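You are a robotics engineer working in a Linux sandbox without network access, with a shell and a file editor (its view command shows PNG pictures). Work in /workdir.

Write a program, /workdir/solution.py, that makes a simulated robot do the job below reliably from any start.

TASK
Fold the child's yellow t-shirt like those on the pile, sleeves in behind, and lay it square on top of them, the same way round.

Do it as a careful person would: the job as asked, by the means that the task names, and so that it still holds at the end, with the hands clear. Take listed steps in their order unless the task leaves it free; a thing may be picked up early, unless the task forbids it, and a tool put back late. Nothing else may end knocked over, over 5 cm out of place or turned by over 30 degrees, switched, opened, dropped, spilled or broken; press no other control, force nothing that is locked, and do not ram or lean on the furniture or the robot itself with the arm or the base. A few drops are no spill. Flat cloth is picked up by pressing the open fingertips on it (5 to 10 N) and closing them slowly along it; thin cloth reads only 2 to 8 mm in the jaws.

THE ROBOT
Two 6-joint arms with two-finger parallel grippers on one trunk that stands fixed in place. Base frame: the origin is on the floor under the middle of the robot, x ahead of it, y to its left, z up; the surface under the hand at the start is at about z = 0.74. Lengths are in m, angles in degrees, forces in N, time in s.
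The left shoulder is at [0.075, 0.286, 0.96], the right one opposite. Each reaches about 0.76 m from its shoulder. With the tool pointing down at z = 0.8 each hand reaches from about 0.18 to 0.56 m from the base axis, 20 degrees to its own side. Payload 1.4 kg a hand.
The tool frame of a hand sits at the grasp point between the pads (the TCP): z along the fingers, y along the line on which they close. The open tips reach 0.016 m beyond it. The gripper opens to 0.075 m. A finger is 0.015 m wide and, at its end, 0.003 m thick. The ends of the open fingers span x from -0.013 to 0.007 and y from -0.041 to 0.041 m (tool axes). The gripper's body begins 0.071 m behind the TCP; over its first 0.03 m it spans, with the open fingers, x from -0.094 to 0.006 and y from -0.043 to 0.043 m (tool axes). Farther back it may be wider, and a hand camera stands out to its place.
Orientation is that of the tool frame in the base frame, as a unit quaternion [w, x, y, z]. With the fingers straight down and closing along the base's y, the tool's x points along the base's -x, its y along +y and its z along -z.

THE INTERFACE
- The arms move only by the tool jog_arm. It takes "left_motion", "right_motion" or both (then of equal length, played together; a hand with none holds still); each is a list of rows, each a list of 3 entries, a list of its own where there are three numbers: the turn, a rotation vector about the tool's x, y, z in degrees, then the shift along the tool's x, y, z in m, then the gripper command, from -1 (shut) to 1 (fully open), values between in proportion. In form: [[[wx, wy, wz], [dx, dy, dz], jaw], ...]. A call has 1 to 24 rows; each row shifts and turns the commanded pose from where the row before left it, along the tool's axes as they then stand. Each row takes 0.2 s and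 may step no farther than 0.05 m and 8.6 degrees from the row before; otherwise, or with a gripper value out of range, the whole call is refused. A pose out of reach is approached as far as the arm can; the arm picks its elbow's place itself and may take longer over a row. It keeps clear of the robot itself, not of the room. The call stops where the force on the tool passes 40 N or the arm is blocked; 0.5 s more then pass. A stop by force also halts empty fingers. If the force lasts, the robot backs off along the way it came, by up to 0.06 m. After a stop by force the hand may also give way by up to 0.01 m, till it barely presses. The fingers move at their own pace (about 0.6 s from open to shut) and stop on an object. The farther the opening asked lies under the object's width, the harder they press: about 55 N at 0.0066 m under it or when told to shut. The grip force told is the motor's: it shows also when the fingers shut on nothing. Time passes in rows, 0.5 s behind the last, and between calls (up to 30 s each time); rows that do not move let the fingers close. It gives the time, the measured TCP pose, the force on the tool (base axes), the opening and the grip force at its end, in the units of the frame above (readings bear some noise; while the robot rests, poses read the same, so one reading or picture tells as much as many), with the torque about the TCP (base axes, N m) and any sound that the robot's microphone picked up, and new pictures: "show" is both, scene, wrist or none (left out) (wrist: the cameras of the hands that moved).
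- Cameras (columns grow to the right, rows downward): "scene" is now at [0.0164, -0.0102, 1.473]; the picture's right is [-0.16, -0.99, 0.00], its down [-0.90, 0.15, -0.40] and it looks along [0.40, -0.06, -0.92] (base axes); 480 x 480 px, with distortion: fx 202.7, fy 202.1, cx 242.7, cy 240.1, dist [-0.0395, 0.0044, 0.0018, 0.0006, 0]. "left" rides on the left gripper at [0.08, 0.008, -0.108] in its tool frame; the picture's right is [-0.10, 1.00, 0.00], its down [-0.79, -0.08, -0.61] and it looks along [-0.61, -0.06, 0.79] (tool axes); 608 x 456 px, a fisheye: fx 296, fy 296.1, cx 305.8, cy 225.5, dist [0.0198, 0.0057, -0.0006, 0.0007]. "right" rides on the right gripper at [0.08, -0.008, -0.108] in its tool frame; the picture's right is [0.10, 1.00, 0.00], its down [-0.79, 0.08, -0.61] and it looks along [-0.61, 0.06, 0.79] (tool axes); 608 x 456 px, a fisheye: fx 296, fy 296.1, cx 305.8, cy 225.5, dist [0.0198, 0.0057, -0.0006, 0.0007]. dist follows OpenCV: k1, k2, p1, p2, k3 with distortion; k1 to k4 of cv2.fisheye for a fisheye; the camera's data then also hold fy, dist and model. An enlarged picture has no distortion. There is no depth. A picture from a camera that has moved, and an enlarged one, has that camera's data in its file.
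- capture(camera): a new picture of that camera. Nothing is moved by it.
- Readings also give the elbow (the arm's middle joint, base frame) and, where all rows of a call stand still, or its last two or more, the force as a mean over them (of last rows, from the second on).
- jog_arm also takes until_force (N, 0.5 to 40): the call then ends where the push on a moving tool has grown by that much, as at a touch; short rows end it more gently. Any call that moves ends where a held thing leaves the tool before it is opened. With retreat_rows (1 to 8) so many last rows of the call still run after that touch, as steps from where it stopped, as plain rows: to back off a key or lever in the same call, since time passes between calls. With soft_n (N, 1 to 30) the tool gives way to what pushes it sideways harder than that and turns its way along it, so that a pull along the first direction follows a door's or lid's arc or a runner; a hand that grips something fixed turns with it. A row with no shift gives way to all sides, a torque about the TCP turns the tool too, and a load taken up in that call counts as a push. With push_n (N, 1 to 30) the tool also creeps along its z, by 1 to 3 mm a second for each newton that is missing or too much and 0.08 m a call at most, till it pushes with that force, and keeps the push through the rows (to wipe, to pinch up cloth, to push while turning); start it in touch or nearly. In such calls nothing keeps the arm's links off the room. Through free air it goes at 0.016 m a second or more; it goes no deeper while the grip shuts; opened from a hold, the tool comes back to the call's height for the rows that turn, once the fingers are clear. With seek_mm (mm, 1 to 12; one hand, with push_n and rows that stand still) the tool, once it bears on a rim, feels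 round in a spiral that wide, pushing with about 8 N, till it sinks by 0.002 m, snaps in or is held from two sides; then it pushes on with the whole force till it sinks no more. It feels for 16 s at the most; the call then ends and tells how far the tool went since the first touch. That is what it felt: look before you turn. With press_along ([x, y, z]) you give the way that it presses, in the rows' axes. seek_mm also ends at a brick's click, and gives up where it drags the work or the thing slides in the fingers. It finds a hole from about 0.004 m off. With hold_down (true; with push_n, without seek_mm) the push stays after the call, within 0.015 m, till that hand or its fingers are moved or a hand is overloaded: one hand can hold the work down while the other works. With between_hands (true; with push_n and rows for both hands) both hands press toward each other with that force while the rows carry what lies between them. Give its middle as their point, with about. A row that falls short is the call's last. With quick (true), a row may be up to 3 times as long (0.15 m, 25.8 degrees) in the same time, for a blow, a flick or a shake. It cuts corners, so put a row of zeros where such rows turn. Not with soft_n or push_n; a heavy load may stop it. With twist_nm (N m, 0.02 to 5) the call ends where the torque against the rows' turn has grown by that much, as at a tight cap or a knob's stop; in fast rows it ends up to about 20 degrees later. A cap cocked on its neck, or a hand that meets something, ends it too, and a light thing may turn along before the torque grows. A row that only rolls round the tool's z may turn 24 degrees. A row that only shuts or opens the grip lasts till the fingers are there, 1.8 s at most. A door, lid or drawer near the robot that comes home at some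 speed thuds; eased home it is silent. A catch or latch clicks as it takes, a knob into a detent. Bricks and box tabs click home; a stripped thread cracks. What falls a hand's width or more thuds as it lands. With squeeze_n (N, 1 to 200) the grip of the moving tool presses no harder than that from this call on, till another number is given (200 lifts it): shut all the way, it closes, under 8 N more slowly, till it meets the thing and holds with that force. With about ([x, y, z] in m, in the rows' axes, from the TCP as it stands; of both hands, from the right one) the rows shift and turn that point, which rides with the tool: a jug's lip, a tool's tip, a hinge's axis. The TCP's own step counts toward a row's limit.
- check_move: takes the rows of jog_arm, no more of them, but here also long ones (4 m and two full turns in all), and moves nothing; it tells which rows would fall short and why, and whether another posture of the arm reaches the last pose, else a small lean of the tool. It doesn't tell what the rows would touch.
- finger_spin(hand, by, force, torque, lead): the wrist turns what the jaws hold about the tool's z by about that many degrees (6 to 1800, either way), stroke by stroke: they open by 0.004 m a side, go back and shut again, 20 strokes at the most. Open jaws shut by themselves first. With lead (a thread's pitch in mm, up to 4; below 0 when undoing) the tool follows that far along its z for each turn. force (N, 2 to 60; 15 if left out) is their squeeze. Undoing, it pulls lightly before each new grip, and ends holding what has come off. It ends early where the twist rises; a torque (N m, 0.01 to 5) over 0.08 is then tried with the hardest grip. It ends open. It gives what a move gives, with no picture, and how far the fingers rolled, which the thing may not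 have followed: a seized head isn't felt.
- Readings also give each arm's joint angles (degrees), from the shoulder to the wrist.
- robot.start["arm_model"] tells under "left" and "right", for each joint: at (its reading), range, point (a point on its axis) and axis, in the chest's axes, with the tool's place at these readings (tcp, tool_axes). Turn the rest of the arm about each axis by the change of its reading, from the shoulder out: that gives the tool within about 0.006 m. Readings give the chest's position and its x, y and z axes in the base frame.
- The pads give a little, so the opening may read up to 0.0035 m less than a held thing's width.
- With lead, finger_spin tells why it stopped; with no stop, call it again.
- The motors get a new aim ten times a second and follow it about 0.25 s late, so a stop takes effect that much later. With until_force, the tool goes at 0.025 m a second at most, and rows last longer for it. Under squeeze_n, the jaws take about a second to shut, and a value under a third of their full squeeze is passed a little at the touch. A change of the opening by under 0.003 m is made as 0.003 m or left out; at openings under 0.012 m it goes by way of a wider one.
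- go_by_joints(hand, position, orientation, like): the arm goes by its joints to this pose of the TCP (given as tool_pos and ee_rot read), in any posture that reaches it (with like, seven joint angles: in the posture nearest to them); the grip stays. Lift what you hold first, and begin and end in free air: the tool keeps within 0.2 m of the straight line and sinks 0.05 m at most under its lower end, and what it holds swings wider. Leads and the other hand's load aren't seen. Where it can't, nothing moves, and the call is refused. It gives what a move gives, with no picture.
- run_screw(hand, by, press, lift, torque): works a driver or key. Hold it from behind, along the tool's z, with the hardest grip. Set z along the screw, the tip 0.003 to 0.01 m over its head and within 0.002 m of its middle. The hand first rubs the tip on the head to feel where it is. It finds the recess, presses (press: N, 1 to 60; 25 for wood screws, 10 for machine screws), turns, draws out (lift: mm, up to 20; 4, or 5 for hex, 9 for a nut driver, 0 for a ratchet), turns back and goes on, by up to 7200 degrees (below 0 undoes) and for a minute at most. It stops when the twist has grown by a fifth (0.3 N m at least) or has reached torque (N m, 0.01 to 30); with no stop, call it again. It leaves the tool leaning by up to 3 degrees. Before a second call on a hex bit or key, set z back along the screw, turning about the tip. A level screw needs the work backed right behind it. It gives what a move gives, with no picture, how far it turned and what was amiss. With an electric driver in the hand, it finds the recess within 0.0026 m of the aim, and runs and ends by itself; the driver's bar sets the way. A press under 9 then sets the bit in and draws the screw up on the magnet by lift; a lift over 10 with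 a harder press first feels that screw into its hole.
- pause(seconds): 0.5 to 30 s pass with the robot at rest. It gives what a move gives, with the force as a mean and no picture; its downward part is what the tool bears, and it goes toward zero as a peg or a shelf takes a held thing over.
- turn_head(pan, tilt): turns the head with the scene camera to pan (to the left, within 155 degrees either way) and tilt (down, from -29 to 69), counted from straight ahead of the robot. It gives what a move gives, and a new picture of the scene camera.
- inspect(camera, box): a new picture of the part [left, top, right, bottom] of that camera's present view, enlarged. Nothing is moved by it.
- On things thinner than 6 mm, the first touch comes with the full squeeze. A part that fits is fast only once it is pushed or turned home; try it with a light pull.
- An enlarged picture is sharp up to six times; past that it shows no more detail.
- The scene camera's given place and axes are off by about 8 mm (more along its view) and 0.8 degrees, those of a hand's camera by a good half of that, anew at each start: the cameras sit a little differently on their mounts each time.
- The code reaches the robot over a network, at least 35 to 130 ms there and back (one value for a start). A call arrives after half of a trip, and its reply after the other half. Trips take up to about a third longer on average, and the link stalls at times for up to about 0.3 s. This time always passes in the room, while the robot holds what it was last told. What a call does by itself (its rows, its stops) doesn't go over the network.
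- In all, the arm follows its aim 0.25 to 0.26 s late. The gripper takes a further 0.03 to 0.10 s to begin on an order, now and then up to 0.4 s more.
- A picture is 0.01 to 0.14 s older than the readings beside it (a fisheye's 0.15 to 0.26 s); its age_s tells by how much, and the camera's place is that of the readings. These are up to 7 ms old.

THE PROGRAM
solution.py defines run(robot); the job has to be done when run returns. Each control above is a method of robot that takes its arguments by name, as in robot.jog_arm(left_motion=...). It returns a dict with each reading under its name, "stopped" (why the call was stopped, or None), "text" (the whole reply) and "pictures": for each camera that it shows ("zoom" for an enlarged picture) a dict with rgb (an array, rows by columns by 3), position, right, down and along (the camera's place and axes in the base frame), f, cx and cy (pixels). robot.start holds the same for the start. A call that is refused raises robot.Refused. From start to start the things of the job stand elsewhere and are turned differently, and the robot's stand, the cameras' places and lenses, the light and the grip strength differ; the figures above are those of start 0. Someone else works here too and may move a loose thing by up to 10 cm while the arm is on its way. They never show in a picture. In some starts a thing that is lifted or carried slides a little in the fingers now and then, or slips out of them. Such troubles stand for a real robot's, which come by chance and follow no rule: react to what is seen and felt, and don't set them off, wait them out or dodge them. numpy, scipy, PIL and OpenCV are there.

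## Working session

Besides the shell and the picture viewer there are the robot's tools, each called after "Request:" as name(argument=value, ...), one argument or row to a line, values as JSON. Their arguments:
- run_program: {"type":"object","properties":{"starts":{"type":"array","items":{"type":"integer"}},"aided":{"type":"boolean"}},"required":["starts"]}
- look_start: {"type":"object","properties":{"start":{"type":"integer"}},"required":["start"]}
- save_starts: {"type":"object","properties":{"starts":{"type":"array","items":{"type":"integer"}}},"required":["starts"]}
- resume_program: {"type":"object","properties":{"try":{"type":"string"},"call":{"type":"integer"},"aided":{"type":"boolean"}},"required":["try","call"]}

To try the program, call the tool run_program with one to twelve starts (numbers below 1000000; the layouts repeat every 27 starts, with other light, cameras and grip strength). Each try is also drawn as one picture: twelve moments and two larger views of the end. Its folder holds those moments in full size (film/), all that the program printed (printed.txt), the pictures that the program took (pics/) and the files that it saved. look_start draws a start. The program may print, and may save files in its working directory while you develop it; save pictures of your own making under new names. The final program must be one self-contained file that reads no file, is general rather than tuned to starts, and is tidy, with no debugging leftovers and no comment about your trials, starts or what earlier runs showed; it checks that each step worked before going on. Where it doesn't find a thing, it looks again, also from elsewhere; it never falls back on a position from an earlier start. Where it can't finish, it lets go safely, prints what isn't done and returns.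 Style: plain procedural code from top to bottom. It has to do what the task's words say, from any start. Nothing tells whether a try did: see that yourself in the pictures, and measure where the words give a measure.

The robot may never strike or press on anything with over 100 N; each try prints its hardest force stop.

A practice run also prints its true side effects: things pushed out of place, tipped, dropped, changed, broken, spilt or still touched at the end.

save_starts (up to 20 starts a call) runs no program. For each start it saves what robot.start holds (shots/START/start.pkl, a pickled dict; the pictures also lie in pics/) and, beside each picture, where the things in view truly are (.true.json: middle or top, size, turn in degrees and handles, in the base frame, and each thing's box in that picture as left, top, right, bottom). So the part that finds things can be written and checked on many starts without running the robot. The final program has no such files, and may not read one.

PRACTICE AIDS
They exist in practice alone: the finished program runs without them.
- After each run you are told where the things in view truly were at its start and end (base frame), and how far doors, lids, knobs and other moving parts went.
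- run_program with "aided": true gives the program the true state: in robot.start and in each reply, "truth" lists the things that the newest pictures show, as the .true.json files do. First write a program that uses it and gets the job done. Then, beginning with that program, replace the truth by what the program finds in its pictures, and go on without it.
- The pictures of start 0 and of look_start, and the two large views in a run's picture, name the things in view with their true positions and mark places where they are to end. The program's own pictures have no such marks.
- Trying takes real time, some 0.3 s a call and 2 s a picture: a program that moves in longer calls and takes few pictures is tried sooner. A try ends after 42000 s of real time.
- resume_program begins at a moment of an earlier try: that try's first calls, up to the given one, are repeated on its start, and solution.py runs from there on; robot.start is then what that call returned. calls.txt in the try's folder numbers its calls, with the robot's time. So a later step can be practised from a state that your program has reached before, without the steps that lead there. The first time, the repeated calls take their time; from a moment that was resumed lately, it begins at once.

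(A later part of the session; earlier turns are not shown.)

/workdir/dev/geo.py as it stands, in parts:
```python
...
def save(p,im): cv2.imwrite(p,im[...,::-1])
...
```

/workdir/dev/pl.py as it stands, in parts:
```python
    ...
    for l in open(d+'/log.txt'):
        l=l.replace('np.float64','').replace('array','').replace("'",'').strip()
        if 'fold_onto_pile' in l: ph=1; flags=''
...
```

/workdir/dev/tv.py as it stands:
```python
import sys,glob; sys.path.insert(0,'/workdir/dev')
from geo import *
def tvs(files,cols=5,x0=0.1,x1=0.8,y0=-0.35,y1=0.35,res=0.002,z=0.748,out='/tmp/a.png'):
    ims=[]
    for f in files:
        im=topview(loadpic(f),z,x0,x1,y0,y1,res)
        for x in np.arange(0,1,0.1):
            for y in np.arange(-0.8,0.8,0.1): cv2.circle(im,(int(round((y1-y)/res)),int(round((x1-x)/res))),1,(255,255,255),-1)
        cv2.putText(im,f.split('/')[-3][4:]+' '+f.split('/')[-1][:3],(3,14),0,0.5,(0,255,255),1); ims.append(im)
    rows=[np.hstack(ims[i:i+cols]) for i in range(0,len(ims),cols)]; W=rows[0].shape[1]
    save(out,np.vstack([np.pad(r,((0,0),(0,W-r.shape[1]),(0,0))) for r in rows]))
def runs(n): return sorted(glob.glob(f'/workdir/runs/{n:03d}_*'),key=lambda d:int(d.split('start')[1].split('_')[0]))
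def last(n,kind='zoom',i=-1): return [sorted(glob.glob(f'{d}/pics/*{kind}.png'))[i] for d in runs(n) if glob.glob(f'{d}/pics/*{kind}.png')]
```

```bash
cd /workdir; sed -n '/find_pile/,/take_middle/p' runs/039_start428/log.txt | cut -c1-200 | sed 's/np.float64//g; s/array//g' | head -120
```

```text
   > find_pile {'place': [0.382, -0.274, 10.036], 'length': 0.232, 'width': 0.195}
#29 inspect look<slide_pile<bring_pile t=None real=1430
#30 jog_arm reach_over<push_pile<slide_pile t=73.8 real=1460
     r p=[ 0.338 -0.2    0.884] e=[22. 19.  4.] rot=[ 5. -5. -3.] F=[-2.7, -1.0, -1.0] w=0.0
#31 pause reach_over<push_pile<slide_pile t=74.9 real=1463
     l p=[0.151 0.6   1.004] F=[-0.4, -1.4, -0.4] q=[-72.1, 20.8, 0.0, 74.7, 85.8, 91.4, -2.2] rot=[-0.017, -0.573, 0.82, 0.002]
     r p=[ 0.338 -0.2    0.884] F=[-0.8, -0.5, -0.6] q=[25.3, 32.3, 0.0, 89.8, 81.8, 84.9, -79.7] rot=[0.164, 0.77, -0.602, -0.133]
#32 capture hand_error<hand_error<error_over_pile t=None real=1465
   > hand_error ('right', 'ok', (([ 12., -30.,   8.]), ([-1. ,  1.4, -1.6]), ([0.89, 0.  ])))
#33 jog_arm push_pile<slide_pile<bring_pile t=77.2 real=1469
     r p=[ 0.265 -0.134  0.788] e=[-28. -16.  13.] rot=[-3.  5.  1.] F=[-2.4, -1.3, 0.0] w=0.0
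#34 jog_arm push_pile<slide_pile<bring_pile t=80.4 real=1475
     r p=[ 0.292 -0.118  0.753] e=[-1.  1.  1.] rot=[ 0.  0. -0.] F=[-1.8, -1.2, 1.1] w=0.0
#35 jog_arm push_pile<slide_pile<bring_pile t=82.1 real=1479
     r p=[ 0.295 -0.144  0.759] e=[-2. -1. -2.] rot=[-0.  0. -1.] F=[1.9, 1.8, -1.5] w=0.0
#36 jog_arm push_pile<slide_pile<bring_pile t=84.9 real=1487
     r p=[ 0.29  -0.195  0.762] e=[-2.  1.  1.] rot=[ 0.  0. -1.] F=[0.8, 1.3, -0.5] w=0.0
#37 jog_arm push_pile<slide_pile<bring_pile t=88.1 real=1498
     r p=[ 0.29  -0.262  0.764] e=[-3. -3.  3.] rot=[-1.  1. -0.] F=[0.5, 3.9, 3.5] w=0.0
#38 jog_arm push_pile<slide_pile<bring_pile t=89.2 real=1503
     r p=[ 0.292 -0.275  0.764] e=[-4. -2.  3.] rot=[-1.  1. -0.] F=[-0.6, 5.6, 8.5] w=0.0
#39 jog_arm push_pile<slide_pile<bring_pile t=90.5 real=1506
     r p=[ 0.304 -0.256  0.861] e=[ 14.   0. -13.] rot=[ 2. -5.  2.] F=[0.1, -0.9, -0.2] w=0.0
   > push_pile ('made', 'r(4,-38)@270/-6/7.1+0t+0')
#40 jog_arm stand_aside<slide_pile<bring_pile t=95.9 real=1515
     l p=[0.148 0.601 0.999] e=[-2.  1. -1.] rot=[-1.  1. -0.] F=[0.9, 2.7, 1.3] w=29.5
     r p=[ 0.224 -0.478  0.982] e=[-3.  0.  6.] rot=[-1.  1. -1.] F=[-1.7, 1.2, -1.5] w=0.0
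#41 jog_arm stand_aside<slide_pile<bring_pile t=97.3 real=1518
     l p=[0.148 0.601 0.999] e=[ 0. -0.  0.] rot=[ 0. -0. -0.] F=[0.6, 2.2, 0.4] w=29.5
     r p=[ 0.148 -0.604  1.011] e=[ 2. -6.  0.] rot=[-1.  0.  1.] F=[-0.8, 0.5, -0.9] w=0.0
#42 inspect look<search<look_at_pile t=None real=1520
   > find_pile {'place': [0.421, -0.33, 47.709], 'length': 0.236, 'width': 0.194}
   > look_at_pile (([ 0.421, -0.33 , 47.709]), 'err n,t,deg', ([-0., 11.]), (4.9))
#43 jog_arm reach_over<push_pile<slide_pile t=102.2 real=1529
     r p=[ 0.388 -0.418  0.886] e=[-3.  6.  3.] rot=[1. 1. 1.] F=[1.8, -1.1, 0.5] w=75.0
#44 pause reach_over<push_pile<slide_pile t=103.3 real=1531
     l p=[0.148 0.601 0.999] F=[0.4, 2.6, 0.7] q=[-72.9, 20.3, 0.0, 76.4, 84.4, 90.6, -3.1] rot=[-0.011, -0.573, 0.82, -0.001]
     r p=[ 0.389 -0.418  0.886] F=[0.6, -0.6, -0.2] q=[-29.2, 19.8, 0.0, 103.9, 57.4, 85.3, 93.9] rot=[-0.03, 0.878, 0.476, 0.029]
#45 capture hand_error<hand_error<error_over_pile t=None real=1533
   > hand_error ('right', 'ok', (([33., -1.,  8.]), ([3.5, 4.1, 0.3]), ([0.9, 0. ])))
#46 jog_arm push_pile<slide_pile<bring_pile t=105.6 real=1537
     r p=[ 0.309 -0.47   0.779] e=[-1.  4.  1.] rot=[ 1.  0. -1.] F=[0.6, 0.0, 0.5] w=75.0
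#47 jog_arm push_pile<slide_pile<bring_pile t=107.6 real=1541 STOP=stopped in row 7 (right hand): the force on the tool changed by as much as was asked; the commanded pose now lies on the row's line, 
     r p=[ 0.312 -0.473  0.763] e=[2. 1. 8.] rot=[ 0. -0.  0.] F=[0.0, -1.6, 2.4] w=75.0
#48 jog_arm push_pile<slide_pile<bring_pile t=109.3 real=1545
     r p=[ 0.327 -0.456  0.77 ] e=[ 0. -1. -1.] rot=[-1. -0.  1.] F=[0.6, -1.2, -0.9] w=75.0
#49 jog_arm push_pile<slide_pile<bring_pile t=112.8 real=1555
     r p=[ 0.394 -0.423  0.771] e=[ 3. -1.  0.] rot=[-0. -1. -1.] F=[-1.9, 1.2, -0.3] w=75.0
#50 jog_arm push_pile<slide_pile<bring_pile t=116.6 real=1569
     r p=[ 0.453 -0.368  0.77 ] e=[ 0.  1. -0.] rot=[ 0. -0. -0.] F=[-1.8, 0.2, 0.4] w=75.0
#51 jog_arm push_pile<slide_pile<bring_pile t=117.6 real=1573
     r p=[ 0.459 -0.361  0.771] e=[-1. -2.  0.] rot=[ 0. -0.  0.] F=[-2.1, 0.8, 0.2] w=75.0
#52 jog_arm push_pile<slide_pile<bring_pile t=119.0 real=1576
     r p=[ 0.461 -0.385  0.876] e=[ 4.  1. -5.] rot=[-0. -0.  0.] F=[0.4, 0.0, -0.7] w=75.0
   > push_pile ('made', 'rw(4,-0)@0/-6/9.9+0t+0')
#53 jog_arm stand_aside<slide_pile<bring_pile t=122.6 real=1582
     l p=[0.149 0.599 1.   ] e=[-1. -1. -0.] rot=[-0.  1. -0.] F=[0.8, 1.9, 0.0] w=29.5
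     r p=[ 0.155 -0.614  1.006] e=[  5. -14.   6.] rot=[-2. -0. -0.] F=[0.9, -2.0, 0.1] w=75.0
#54 inspect look<search<look_at_pile t=None real=1583
   > find_pile {'place': [0.442, -0.246, 91.405], 'length': 0.234, 'width': 0.194}
   > look_at_pile (([ 0.442, -0.246, 91.405]), 'err n,t,deg', ([-7., 16.]), (4.0))
#55 jog_arm reach_over<shifts_over_pile<fold_onto_pile t=127.5 real=1593
     r p=[ 0.366 -0.343  0.903] e=[-9. 15.  8.] rot=[ 1.  1. -1.] F=[-1.7, 0.9, -0.4] w=49.9
#56 pause reach_over<shifts_over_pile<fold_onto_pile t=128.6 real=1595
     l p=[0.149 0.599 1.   ] F=[-0.2, 0.9, 0.2] q=[-72.8, 19.3, 0.0, 77.5, 83.6, 90.4, -3.0] rot=[-0.005, -0.572, 0.82, 0.001]
     r p=[ 0.366 -0.342  0.903] F=[-1.3, 0.7, -0.6] q=[-14.1, 15.0, 0.0, 105.1, 68.6, 64.5, -107.7] rot=[-0.157, 0.698, -0.677, -0.172]
#57 capture hand_error<hand_error<error_over_pile t=None real=1597
   > hand_error ('right', 'ok', (([ 21., -16.,   4.]), ([5.4, 6.1, 0.3]), ([0.82, 0.  ])))
#58 jog_arm stand_aside<shifts_over_pile<fold_onto_pile t=133.7 real=1606
     l p=[0.15  0.601 1.   ] e=[ 0.  1. -0.] rot=[ 0.  0. -0.] F=[0.0, -1.2, -0.4] w=29.5
     r p=[ 0.152 -0.6    1.   ] e=[ 2. -0. -0.] rot=[-1. -0. -0.] F=[-1.3, 2.0, -1.0] w=49.9
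#59 jog_arm reach_over<shifts_over_pile<fold_onto_pile t=139.1 real=1615
     l p=[ 0.483 -0.216  0.894] e=[ 2.  9. -5.] rot=[1. 1. 2.] F=[-1.1, 2.9, 0.3] w=49.6
#60 jog_arm reach_over<shifts_over_pile<fold_onto_pile t=140.1 real=1617
     l p=[ 0.501 -0.262  0.881] e=[ 2. -1.  1.] rot=[-0. -0.  0.] F=[-2.0, 3.9, 1.2] w=49.6
#61 pause reach_over<shifts_over_pile<fold_onto_pile t=141.1 real=1620
     l p=[ 0.502 -0.266  0.887] F=[-2.3, 3.1, 1.5] q=[55.9, 66.5, 0.0, 52.8, -7.0, 94.0, -59.9] rot=[0.555, 0.693, 0.458, 0.049]
     r p=[ 0.151 -0.598  1.001] F=[0.2, 1.3, 0.1] q=[-72.7, 18.8, 0.0, 77.8, 83.4, 90.0, -2.4] rot=[-0.001, 0.576, 0.818, 0.001]
#62 capture hand_error<hand_error<error_over_pile t=None real=1622
   > hand_error ('left', 'ok', (([21.,  1.,  3.]), ([-0.2, -2.8,  1.5]), ([0.94, 0.  ])))
#63 jog_arm stand_aside<shifts_over_pile<fold_onto_pile t=146.8 real=1632
     l p=[0.196 0.514 0.988] e=[11.  4. -6.] rot=[ 0. -2.  0.] F=[-0.4, 0.4, -0.8] w=49.6
     r p=[ 0.149 -0.6    0.998] e=[-1. -0. -2.] rot=[ 0.  0. -0.] F=[0.3, 0.8, 0.2] w=49.9
#64 jog_arm stand_aside<shifts_over_pile<fold_onto_pile t=147.8 real=1636
     l p=[0.161 0.607 0.994] e=[1. 3. 1.] rot=[ 1. -0. -2.] F=[-1.4, -0.6, -0.5] w=49.6
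     r p=[ 0.149 -0.6    0.998] e=[0. 0. 0.] rot=[0. 0. 0.] F=[0.7, 1.1, 0.3] w=49.9
#65 inspect look<search<look_at_strip t=None real=1637
   > find_strip {'hem': [0.432, -0.05], 'heading': 94.221, 'length': 0.425, 'widths': [0.164, 0.184, 0.175, 0.17, 0.168, 0.167, 0.164, 0.161, 0.163]}
#66 jog_arm reach_over<take<take_middle t=153.4 real=1649
```

```bash
cd /workdir; cat > dev/tz.py <<'E'
import sys,re
import numpy as np
from tv import runs
for n in map(int,sys.argv[1:]):
  for d in runs(n):
    L=open(d+'/log.txt').read().replace('np.float64','').replace('array','').split('\n'); cur=[]; hz=None; out=[]
    for i,l in enumerate(L):
        if '> hand_error' in l:
            m=re.findall(r'-?\d+\.?\d*',l); hz=m[2] if m else None
        if l.startswith('#') and 'jog_arm push_pile<' in l:
            v=[float(x) for x in re.findall(r'-?\d+\.?\d*',L[i+1])]; cur.append(('STOP' in l,v[2],v[11]))
        if '> push_pile' in l:
            w=l.split("'")[3]
            if len(cur)>4:
                lean=[float(x) for x in re.findall(r'-?\d+',w)[:2]]; c=np.sqrt(1-np.sum(np.sin(np.radians(lean))**2))
                z=lambda k:(cur[k][1]-0.016*c-0.742)*1000
                out.append(f"{w.split('@')[0]}[{hz or ''}] {'T' if cur[1][0] else 'n'}{z(1):.0f}/{cur[1][2]:.0f} r{z(2):.0f},{z(-2):.0f} F{max(a[2] for a in cur[2:-1]):.0f}{'S' if any(a[0] for a in cur[2:-1]) else ''}")
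            cur=[]; hz=None
    print(d[-3:],' | '.join(out))
E
cd dev; python3 tz.py 39
```

```text
406 rw(4,-0)[-1.] n-2/7 r0,15 F5S | rw(4,-0)[4.] n-3/2 r0,5 F-0 | r(-15,36)[3.] n-3/5 r-0,10 F4 | rw(4,-0)[-0.] T-2/3 r5,6 F2 | rw(4,-0)[1.] T1/2 r7,9 F-0 | rw(4,-0)[1.] T-1/1 r6,8 F-1 | rw(4,-0)[-0.] n-2/5 r2,5 F1 | rw(4,-0)[1.] T2/1 r7,9 F0 | rw(4,-1)[1.] n-2/6 r3,5 F1 | rw(10,-0)[-11.] n0/4 r2,8 F3 | rw(10,-0)[] T4/3 r10,12 F2 | rw(10,-0)[] T3/1 r10,10 F0
408 
410 rw(-15,0)[-7.] T-0/1 r4,9 F1 | rw(4,-0)[-8.] T-1/5 r7,9 F0 | rw(4,-0)[-8.] T-2/1 r4,6 F1 | rw(10,-0)[-2.] T3/1 r9,11 F1 | r(16,36)[] T8/-2 r16,16 F-0 | rw(10,-0)[] n91/-1 r71,89 F2 | r(10,-37)[] T7/2 r13,15 F1 | rw(10,-0)[] T0/3 r6,14 F8S | rw(10,-0)[] T0/0 r7,7 F-1
412 rw(4,-0)[4.] n-2/5 r0,5 F2 | rw(4,-0)[4.] n-1/6 r0,7 F1 | rw(4,-0)[6.] T-2/-0 r5,7 F1 | rw(4,0)[8.] n-3/4 r1,5 F1 | rw(10,-0)[-9.] T4/4 r9,12 F-0 | r(16,36)[] n-4/1 r2,4 F-1 | r(16,19)[] n1/5 r5,9 F1 | rw(10,-0)[] T5/1 r13,15 F6 | rw(10,-0)[] T1/4 r8,9 F-1
416 rw(-15,0)[8.] T5/-0 r12,14 F0 | rw(4,-0)[6.] T0/4 r4,18 F3S | rw(4,-0)[5.] T2/3 r7,10 F0 | rw(4,-0)[10.] n-2/5 r3,5 F2 | rw(4,-0)[11.] n-2/0 r3,5 F0 | rw(10,-0)[1.] T4/0 r10,13 F-0 | r(10,-37)[] T8/0 r16,16 F1 | rw(10,-0)[] T2/-1 r9,9 F2 | rw(10,0)[] T1/5 r8,8 F1 | r(16,-19)[] T5/2 r11,14 F-0
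417 rw(-15,0)[-5.] T9/3 r14,16 F1 | rw(4,-0)[-6.] T5/5 r11,12 F1 | r(-15,36)[5.] n-4/3 r-0,4 F1 | rw(4,-0)[-3.] T3/4 r11,12 F2 | rw(4,-0)[-3.] T3/3 r10,11 F2 | rw(10,-0)[-11.] n-2/2 r1,9 F5 | r(16,-19)[] n-3/3 r2,5 F1 | rw(10,-0)[] T-1/1 r7,7 F1
419 rw(4,-0)[-2.] T-1/5 r5,7 F1 | r(4,38)[-2.] T3/1 r9,14 F2 | rw(4,-0)[-2.] T3/1 r8,11 F0 | rw(4,-0)[-1.] n-3/4 r2,5 F0 | rw(10,-0)[-1.] T5/2 r12,14 F1 | r(16,19)[] T1/2 r8,9 F-0 | rw(10,-0)[] T0/2 r6,8 F-0 | rw(10,-0)[] T1/4 r8,11 F1S
421 rw(-15,0)[-7.] T6/3 r11,15 F1 | rw(-15,0)[-10.] T3/3 r9,11 F0 | rw(4,-0)[-6.] T-1/1 r6,8 F2 | rw(4,-0)[-7.] T1/4 r7,8 F-1 | rw(4,-0)[-6.] n-1/5 r2,6 F-0 | rw(10,-0)[-12.] T3/1 r9,11 F1 | rw(10,-0)[] T-1/2 r6,8 F-1 | rw(10,-0)[] T2/1 r9,13 F4S | rw(10,-0)[] n-1/2 r2,7 F-0
423 r(-15,-19)[-5.] T6/1 r8,13 F2 | rw(-15,0)[6.] T5/3 r9,13 F-0 | rw(-15,0)[1.] T1/1 r4,10 F1 | rw(4,-0)[8.] n-4/6 r1,3 F0 | rw(10,-0)[-5.] n1/5 r3,9 F3 | rw(10,-0)[] n-3/0 r4,6 F-1 | rw(10,-0)[] T5/5 r13,15 F1 | rw(10,0)[] T5/0 r11,14 F2
425 rw(4,-0)[-2.] T6/4 r11,15 F-0 | r(4,-38)[13.] n-4/1 r1,5 F-1 | r(-15,19)[2.] T2/3 r8,11 F1 | rw(4,-0)[0.] T5/2 r13,13 F2 | rw(4,-0)[10.] n-3/2 r1,6 F0 | rw(4,-0)[-1.] T2/2 r8,11 F-1 | rw(4,-0)[1.] T3/4 r11,10 F0 | rw(4,-0)[5.] T1/0 r4,9 F-0 | rw(4,0)[2.] T1/4 r7,8 F1 | rw(10,-0)[-13.] n-3/4 r0,5 F1 | rw(10,-0)[] n-4/6 r0,5 F0 | rw(10,-0)[] T3/4 r12,11 F2
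428 r(4,-38)[8.] n-2/1 r4,9 F8 | rw(4,-0)[8.] T5/2 r12,13 F0 | r(16,19)[-10.] T2/3 r5,12 F1 | rw(10,-0)[] n-4/1 r0,3 F-0
431 rw(-15,0)[-7.] T2/3 r6,10 F1 | rw(4,-0)[-0.] T-1/3 r5,7 F-0 | rw(4,-0)[-1.] T0/0 r6,8 F1 | rw(4,-0)[3.] T-1/4 r7,8 F-0 | rw(10,-0)[-1.] T4/3 r11,12 F0 | r(16,36)[] n-0/5 r2,7 F-1 | rw(10,-0)[] T0/0 r6,18 F6S | rw(10,0)[] n-2/2 r1,7 F1 | rw(10,-0)[] T1/1 r7,8 F-1 | rw(10,-0)[] n0/6 r1,9 F1 | rw(10,-0)[] n-2/4 r0,6 F-1
```

```bash
cd /workdir; cat > dev/pz.py <<'E'
import sys,re
import numpy as np
from tv import runs
for n in map(int,sys.argv[1:]):
  for d in runs(n):
    L=open(d+'/log.txt').read().replace('np.float64','').replace('array','').split('\n'); out=[]
    for i,l in enumerate(L):
        if l.startswith('#') and ('jog_arm pinch<take<' in l or 'carry_cloth<fold_onto' in l):
            for m in L[i+1:i+3]:
                if m.startswith('     ') and ' p=' in m:
                    v=[float(x) for x in re.findall(r'-?\d+\.?\d*',m)]
                    if 'carry' in l: out.append(f"[{m.split()[0]} {v[2]*1000-742:.0f} F{v[11]:.0f}]")
                    elif v[-1]<20: out.append(f"{'M' if 'middle' in l else 'S'}{m.split()[0]} {v[2]*1000-742:.0f} w{v[-1]:.1f}")
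    print(d[-3:],' '.join(out))
E
cd dev; python3 pz.py 39 37;  sed -n '/#66 /,/packet_offset/p' ../runs/039_start428/log.txt | cut -c1-170 | sed 's/np.float64//g; s/array//g'
```

```text
406 Sr 18 w3.2 Sl 15 w3.5 Ml 15 w6.2 Mr 29 w6.2 [l 114 F0] [r 113 F0] [l 107 F0] [r 99 F0] [l 108 F-0] [r 80 F0]
408 Sr 19 w2.8 Sl 26 w3.2
410 Sr 20 w4.6 Sl 15 w4.3 Ml 18 w3.7 Mr 18 w3.2 [l 118 F0] [r 112 F-0] [l 110 F0] [r 97 F-1] [l 106 F-0] [r 81 F1]
412 Sr 21 w3.2 Sl 25 w3.5 Ml 19 w7.0 Mr 38 w6.7 [l 117 F-0] [r 116 F-0] [l 108 F1] [r 100 F0] [l 109 F-1] [r 82 F2]
416 Sr 17 w3.2 Sl 25 w4.0 Ml 18 w2.9 Mr 21 w6.1 [l 117 F-0] [r 116 F-1] [l 110 F0] [r 97 F-1] [l 104 F1] [r 80 F2]
417 Sr 21 w3.4 Sl 16 w4.8 Ml 17 w7.0 Mr 33 w3.6 [l 117 F0] [r 114 F-1] [l 110 F1] [r 96 F-0] [l 101 F-0] [r 81 F1]
419 Sr 23 w3.2 Sl 11 w3.5 Ml 15 w7.2 Mr 22 w3.5 [l 115 F-1] [r 115 F-0] [l 111 F0] [r 96 F-0] [l 111 F-0] [r 82 F2]
421 Sr 17 w6.1 Sl 8 w3.8 Ml 16 w6.5 Mr 26 w5.9 [l 118 F-0] [r 111 F-0] [l 107 F0] [r 98 F-1] [l 110 F-0] [r 81 F0]
423 Sr 15 w5.9 Sl 16 w4.5 Ml 17 w3.5 Mr 24 w3.4 [l 119 F-1] [r 113 F-1] [l 108 F-0] [r 96 F0] [l 100 F-0] [r 80 F1]
425 Sr 15 w4.0 Sl 23 w3.6 Ml 18 w3.2 Mr 30 w2.8 [l 118 F0] [r 113 F-1] [l 105 F1] [r 97 F0] [l 109 F-0] [r 81 F0]
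428 Sr 29 w2.2 Sr 29 w3.2 Sl 12 w3.6 Ml 16 w3.4 Mr 32 w3.0 [l 121 F-2] [r 110 F-1] [l 116 F2] [r 94 F-2] [l 130 F-0] [r 83 F2]
431 Sr 20 w2.7 Sl 5 w4.9 Ml 17 w6.5 Mr 25 w7.0 [l 117 F-0] [r 115 F-0] [l 110 F0] [r 94 F1] [l 101 F1] [r 82 F1]
405 Sr 18 w3.7 Sl 15 w5.6 Ml 15 w3.7 Mr 11 w3.7 [l 112 F-1] [r 109 F-1] [l 111 F-1] [r 97 F-0] [l 97 F-0] [r 81 F2]
407 Sr 20 w2.8 Sl 23 w3.8 Ml 18 w8.0 Mr 40 w5.9 [l 116 F0] [r 113 F0] [l 109 F1] [r 98 F-0] [l 101 F0] [r 81 F0]
408 Sr 19 w4.6 Sl 26 w5.6 Ml 16 w3.5 Mr 24 w3.2 [l 113 F-1] [r 110 F-0] [l 110 F0] [r 98 F-1] [l 98 F-1] [r 81 F0]
409 Sr 20 w4.1 Sl 20 w3.5 Ml 17 w4.3 Mr 24 w3.2 [l 117 F-0] [r 112 F-0] [l 109 F-1] [r 95 F0] [l 103 F0] [r 81 F0]
411 Sr 19 w3.4 Sl 20 w4.9 Ml 17 w6.9 Mr 21 w5.6 [l 117 F-2] [r 110 F-1] [l 105 F-0] [r 96 F-0] [l 103 F0] [r 82 F-0]
413 Sr 22 w4.2 Sl 6 w4.2 Ml 16 w6.1 Mr 21 w3.8 [l 115 F-0] [r 111 F-0] [l 112 F-0] [r 97 F-0] [l 97 F0] [r 82 F1]
414 Sr 18 w3.2 Sl 18 w3.5 Ml 14 w3.5 Mr 19 w5.7 [l 104 F0] [r 106 F-1] [l 123 F-1] [r 113 F-1] [l 107 F0] [r 94 F0] [l 104 F1] [r 81 F1]
415 Sr 22 w3.1 Sl 12 w5.1 Ml 17 w4.7 Mr 20 w4.3 [l 122 F-1] [r 114 F-0] [l 114 F0] [r 96 F-1] [l 103 F1] [r 82 F1]
423 Sr 15 w3.0 Sl 16 w3.9 Ml 18 w6.3 Mr 25 w4.5 [l 119 F-0] [r 113 F-0] [l 123 F2] [r 111 F-1]
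424 Sr 20 w3.1 Sl 10 w3.4 Ml 16 w6.5 Mr 22 w3.2 [l 119 F-1] [r 110 F0] [l 110 F-0] [r 97 F1] [l 102 F1] [r 81 F0]
428 Sr 28 w1.9 Sr 27 w3.7 Sl 12 w5.4 Ml 16 w3.4 Mr 33 w5.8 [l 122 F-1] [r 110 F-0] [l 109 F2] [r 95 F-1] [l 104 F2] [r 81 F-1]
429 Sr 20 w4.4 Sl 4 w4.4 Ml 15 w4.6 Mr 19 w3.5 [l 115 F-1] [r 113 F-1] [l 109 F0] [r 93 F-0] [l 99 F0] [r 83 F1]
#66 jog_arm reach_over<take<take_middle t=153.4 real=1649
     l p=[0.466 0.21  0.874] e=[-2.  1.  4.] rot=[-0.  2.  3.] F=[-0.4, -0.2, 1.0] w=49.6
     r p=[0.326 0.107 0.869] e=[-11.  -4.  -1.] rot=[-1.  0. -1.] F=[-2.7, -2.7, -0.6] w=49.9
#67 jog_arm reach_over<take<take_middle t=154.6 real=1651
     l p=[0.487 0.197 0.837] e=[-0. -1. -1.] rot=[ 0.  0. -0.] F=[-3.0, -1.0, -0.1] w=49.6
     r p=[0.331 0.164 0.833] e=[0. 1. 0.] rot=[ 0. -0. -0.] F=[-2.1, -3.1, -0.5] w=49.9
#68 pause reach_over<take<take_middle t=155.6 real=1654
     l p=[0.489 0.196 0.838] F=[0.7, -0.7, 0.4] q=[9.4, 40.2, 0.0, 82.4, 51.8, 64.8, -73.2] rot=[0.156, 0.651, 0.726, -0.159]
     r p=[0.331 0.165 0.834] F=[-2.3, -3.1, 0.5] q=[58.1, 56.4, 0.0, 55.0, 48.6, 76.2, -33.4] rot=[-0.144, 0.715, -0.667, -0.153]
#69 capture hand_error<hand_error<take t=None real=1656
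   > hand_error ('left', 'ok', (([19.,  0.,  3.]), ([ 0.8, -3.6, -0.8]), ([0.76, 0.  ])))
#70 capture hand_error<hand_error<take t=None real=1660
   > hand_error ('right', 'ok', (([ 19., -40., -10.]), ([-6.2,  2.4, -0.4]), ([0.84, 0.  ])))
#71 jog_arm pinch<take<take_middle t=157.9 real=1669
     l p=[0.468 0.196 0.769] e=[-3. -1.  1.] rot=[-0.  1. -0.] F=[0.0, 0.2, 0.3] w=49.6
     r p=[0.317 0.207 0.774] e=[-3. -0.  6.] rot=[0. 1. 1.] F=[-0.9, 0.9, 12.9] w=49.6
#72 jog_arm pinch<take<take_middle t=161.5 real=1779
     l p=[0.46  0.192 0.758] e=[ -8.  -4. -11.] rot=[-1.  2.  0.] F=[-5.4, 2.0, 9.8] w=3.4
     r p=[0.326 0.215 0.774] e=[9. 8. 0.] rot=[ 2. -2. -1.] F=[1.6, -0.2, 9.9] w=3.0
#73 jog_arm carry_cloth<fold_onto_pile<fold_onto_pile t=164.8 real=1923
     l p=[ 0.471 -0.054  0.863] e=[-7. -1. -7.] rot=[-0. -1. -1.] F=[-5.4, 1.8, -1.8] w=3.4
     r p=[ 0.346 -0.054  0.852] e=[ 7.  0. -3.] rot=[-1. -1. -0.] F=[3.9, 1.5, -0.6] w=3.0
#74 jog_arm carry_cloth<fold_onto_pile<fold_onto_pile t=167.8 real=2063
     l p=[ 0.474 -0.263  0.858] e=[ 1.  3. -5.] rot=[ 1.  2. -0.] F=[-2.9, 4.2, 2.0] w=3.4
     r p=[ 0.36  -0.286  0.836] e=[-2. -6. -3.] rot=[-1.  1.  1.] F=[-2.4, -0.4, -2.3] w=3.0
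#75 jog_arm carry_cloth<fold_onto_pile<fold_onto_pile t=168.9 real=2120
     l p=[ 0.472 -0.295  0.872] e=[ -3.   4. -14.] rot=[ 3.  1. -0.] F=[-2.0, 3.0, -0.4] w=3.4
     r p=[ 0.367 -0.315  0.825] e=[3. 1. 2.] rot=[ 0. -1.  0.] F=[0.6, -0.8, 2.5] w=3.0
#76 jog_arm set_jaws<fold_onto_pile<fold_onto_pile t=170.1 real=2167
     l p=[ 0.482 -0.299  0.888] e=[10. -4. 15.] rot=[-3. -4.  1.] F=[-1.8, 2.7, 0.2] w=25.3
     r p=[ 0.361 -0.315  0.824] e=[-6.  0. -1.] rot=[ 0.  2. -0.] F=[-1.0, -0.1, 0.1] w=25.0
#77 jog_arm fold_onto_pile<fold_onto_pile t=171.4 real=2212
     l p=[ 0.496 -0.299  0.916] e=[ 2.  0. -8.] rot=[1. 0. 1.] F=[2.8, -4.5, -0.4] w=25.3
     r p=[ 0.349 -0.315  0.901] e=[ 3.  1. -2.] rot=[-0. -1. -0.] F=[0.2, -0.4, -0.2] w=25.0
#78 jog_arm stand_aside<fold_onto_pile<fold_onto_pile t=176.8 real=2229
     l p=[0.308 0.198 0.975] e=[ 8. -2.  0.] rot=[-0. -3. -0.] F=[0.4, -0.2, 0.9] w=25.3
     r p=[ 0.248 -0.508  0.976] e=[-2. -1.  1.] rot=[1. 1. 0.] F=[0.2, -1.0, -0.7] w=25.0
#79 jog_arm stand_aside<fold_onto_pile<fold_onto_pile t=179.3 real=2236
     l p=[0.152 0.605 0.988] e=[-5.  7. -3.] rot=[ 0.  1. -1.] F=[-1.4, -2.3, -0.9] w=25.3
     r p=[ 0.15  -0.606  1.003] e=[ 1. -4.  2.] rot=[-2. -0. -0.] F=[-1.0, 3.2, -0.5] w=25.0
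#80 inspect look<search<packet_offset t=None real=2237
```

```bash
cd /workdir; ls runs/039_start416/pics | tr '\n' ' ' | cut -c1-1500; grep -n 'carry_cloth<fold_onto' runs/039_start416/log.txt
```

```text
000_left.json 000_left.png 000_right.json 000_right.png 000_scene.json 000_scene.png 001_scene.json 001_scene.png 003_zoom.json 003_zoom.png 007_right.json 007_right.png 015_left.json 015_left.png 030_zoom.json 030_zoom.png 032_zoom.json 032_zoom.png 033_zoom.json 033_zoom.png 037_right.json 037_right.png 051_zoom.json 051_zoom.png 055_right.json 055_right.png 070_zoom.json 070_zoom.png 073_right.json 073_right.png 084_zoom.json 084_zoom.png 087_right.json 087_right.png 098_zoom.json 098_zoom.png 102_right.json 102_right.png 111_zoom.json 111_zoom.png 115_right.json 115_right.png 121_left.json 121_left.png 124_zoom.json 124_zoom.png 129_left.json 129_left.png 130_right.json 130_right.png 134_left.json 134_left.png 134_right.json 134_right.png 135_left.json 135_left.png 135_right.json 135_right.png 136_left.json 136_left.png 136_right.json 136_right.png 142_zoom.json 142_zoom.png 143_zoom.json 143_zoom.png 144_zoom.json 144_zoom.png 157_zoom.json 157_zoom.png 171_zoom.json 171_zoom.png 185_zoom.json 185_zoom.png 197_zoom.json 197_zoom.png 208_zoom.json 208_zoom.png 209_zoom.json 209_zoom.png 
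251:#105 jog_arm carry_cloth<fold_onto_pile<fold_onto_pile t=237.1 real=2514
254:#106 jog_arm carry_cloth<fold_onto_pile<fold_onto_pile t=239.8 real=2642
257:#107 jog_arm carry_cloth<fold_onto_pile<fold_onto_pile t=241.3 real=2718
```

```bash
cd /workdir; python3 - <<'E'
from PIL import Image
d='runs/039_start416/pics/'
names=[['134_right','135_right','136_right'],['134_left','135_left','136_left']]
im=Image.new('RGB',(608*3,456*2))
for j,r in enumerate(names):
    for i,n in enumerate(r): im.paste(Image.open(d+n+'.png'),(608*i,456*j))
im.resize((1500,750)).save('/tmp/a.png')
E
```

```text
(no output)
```

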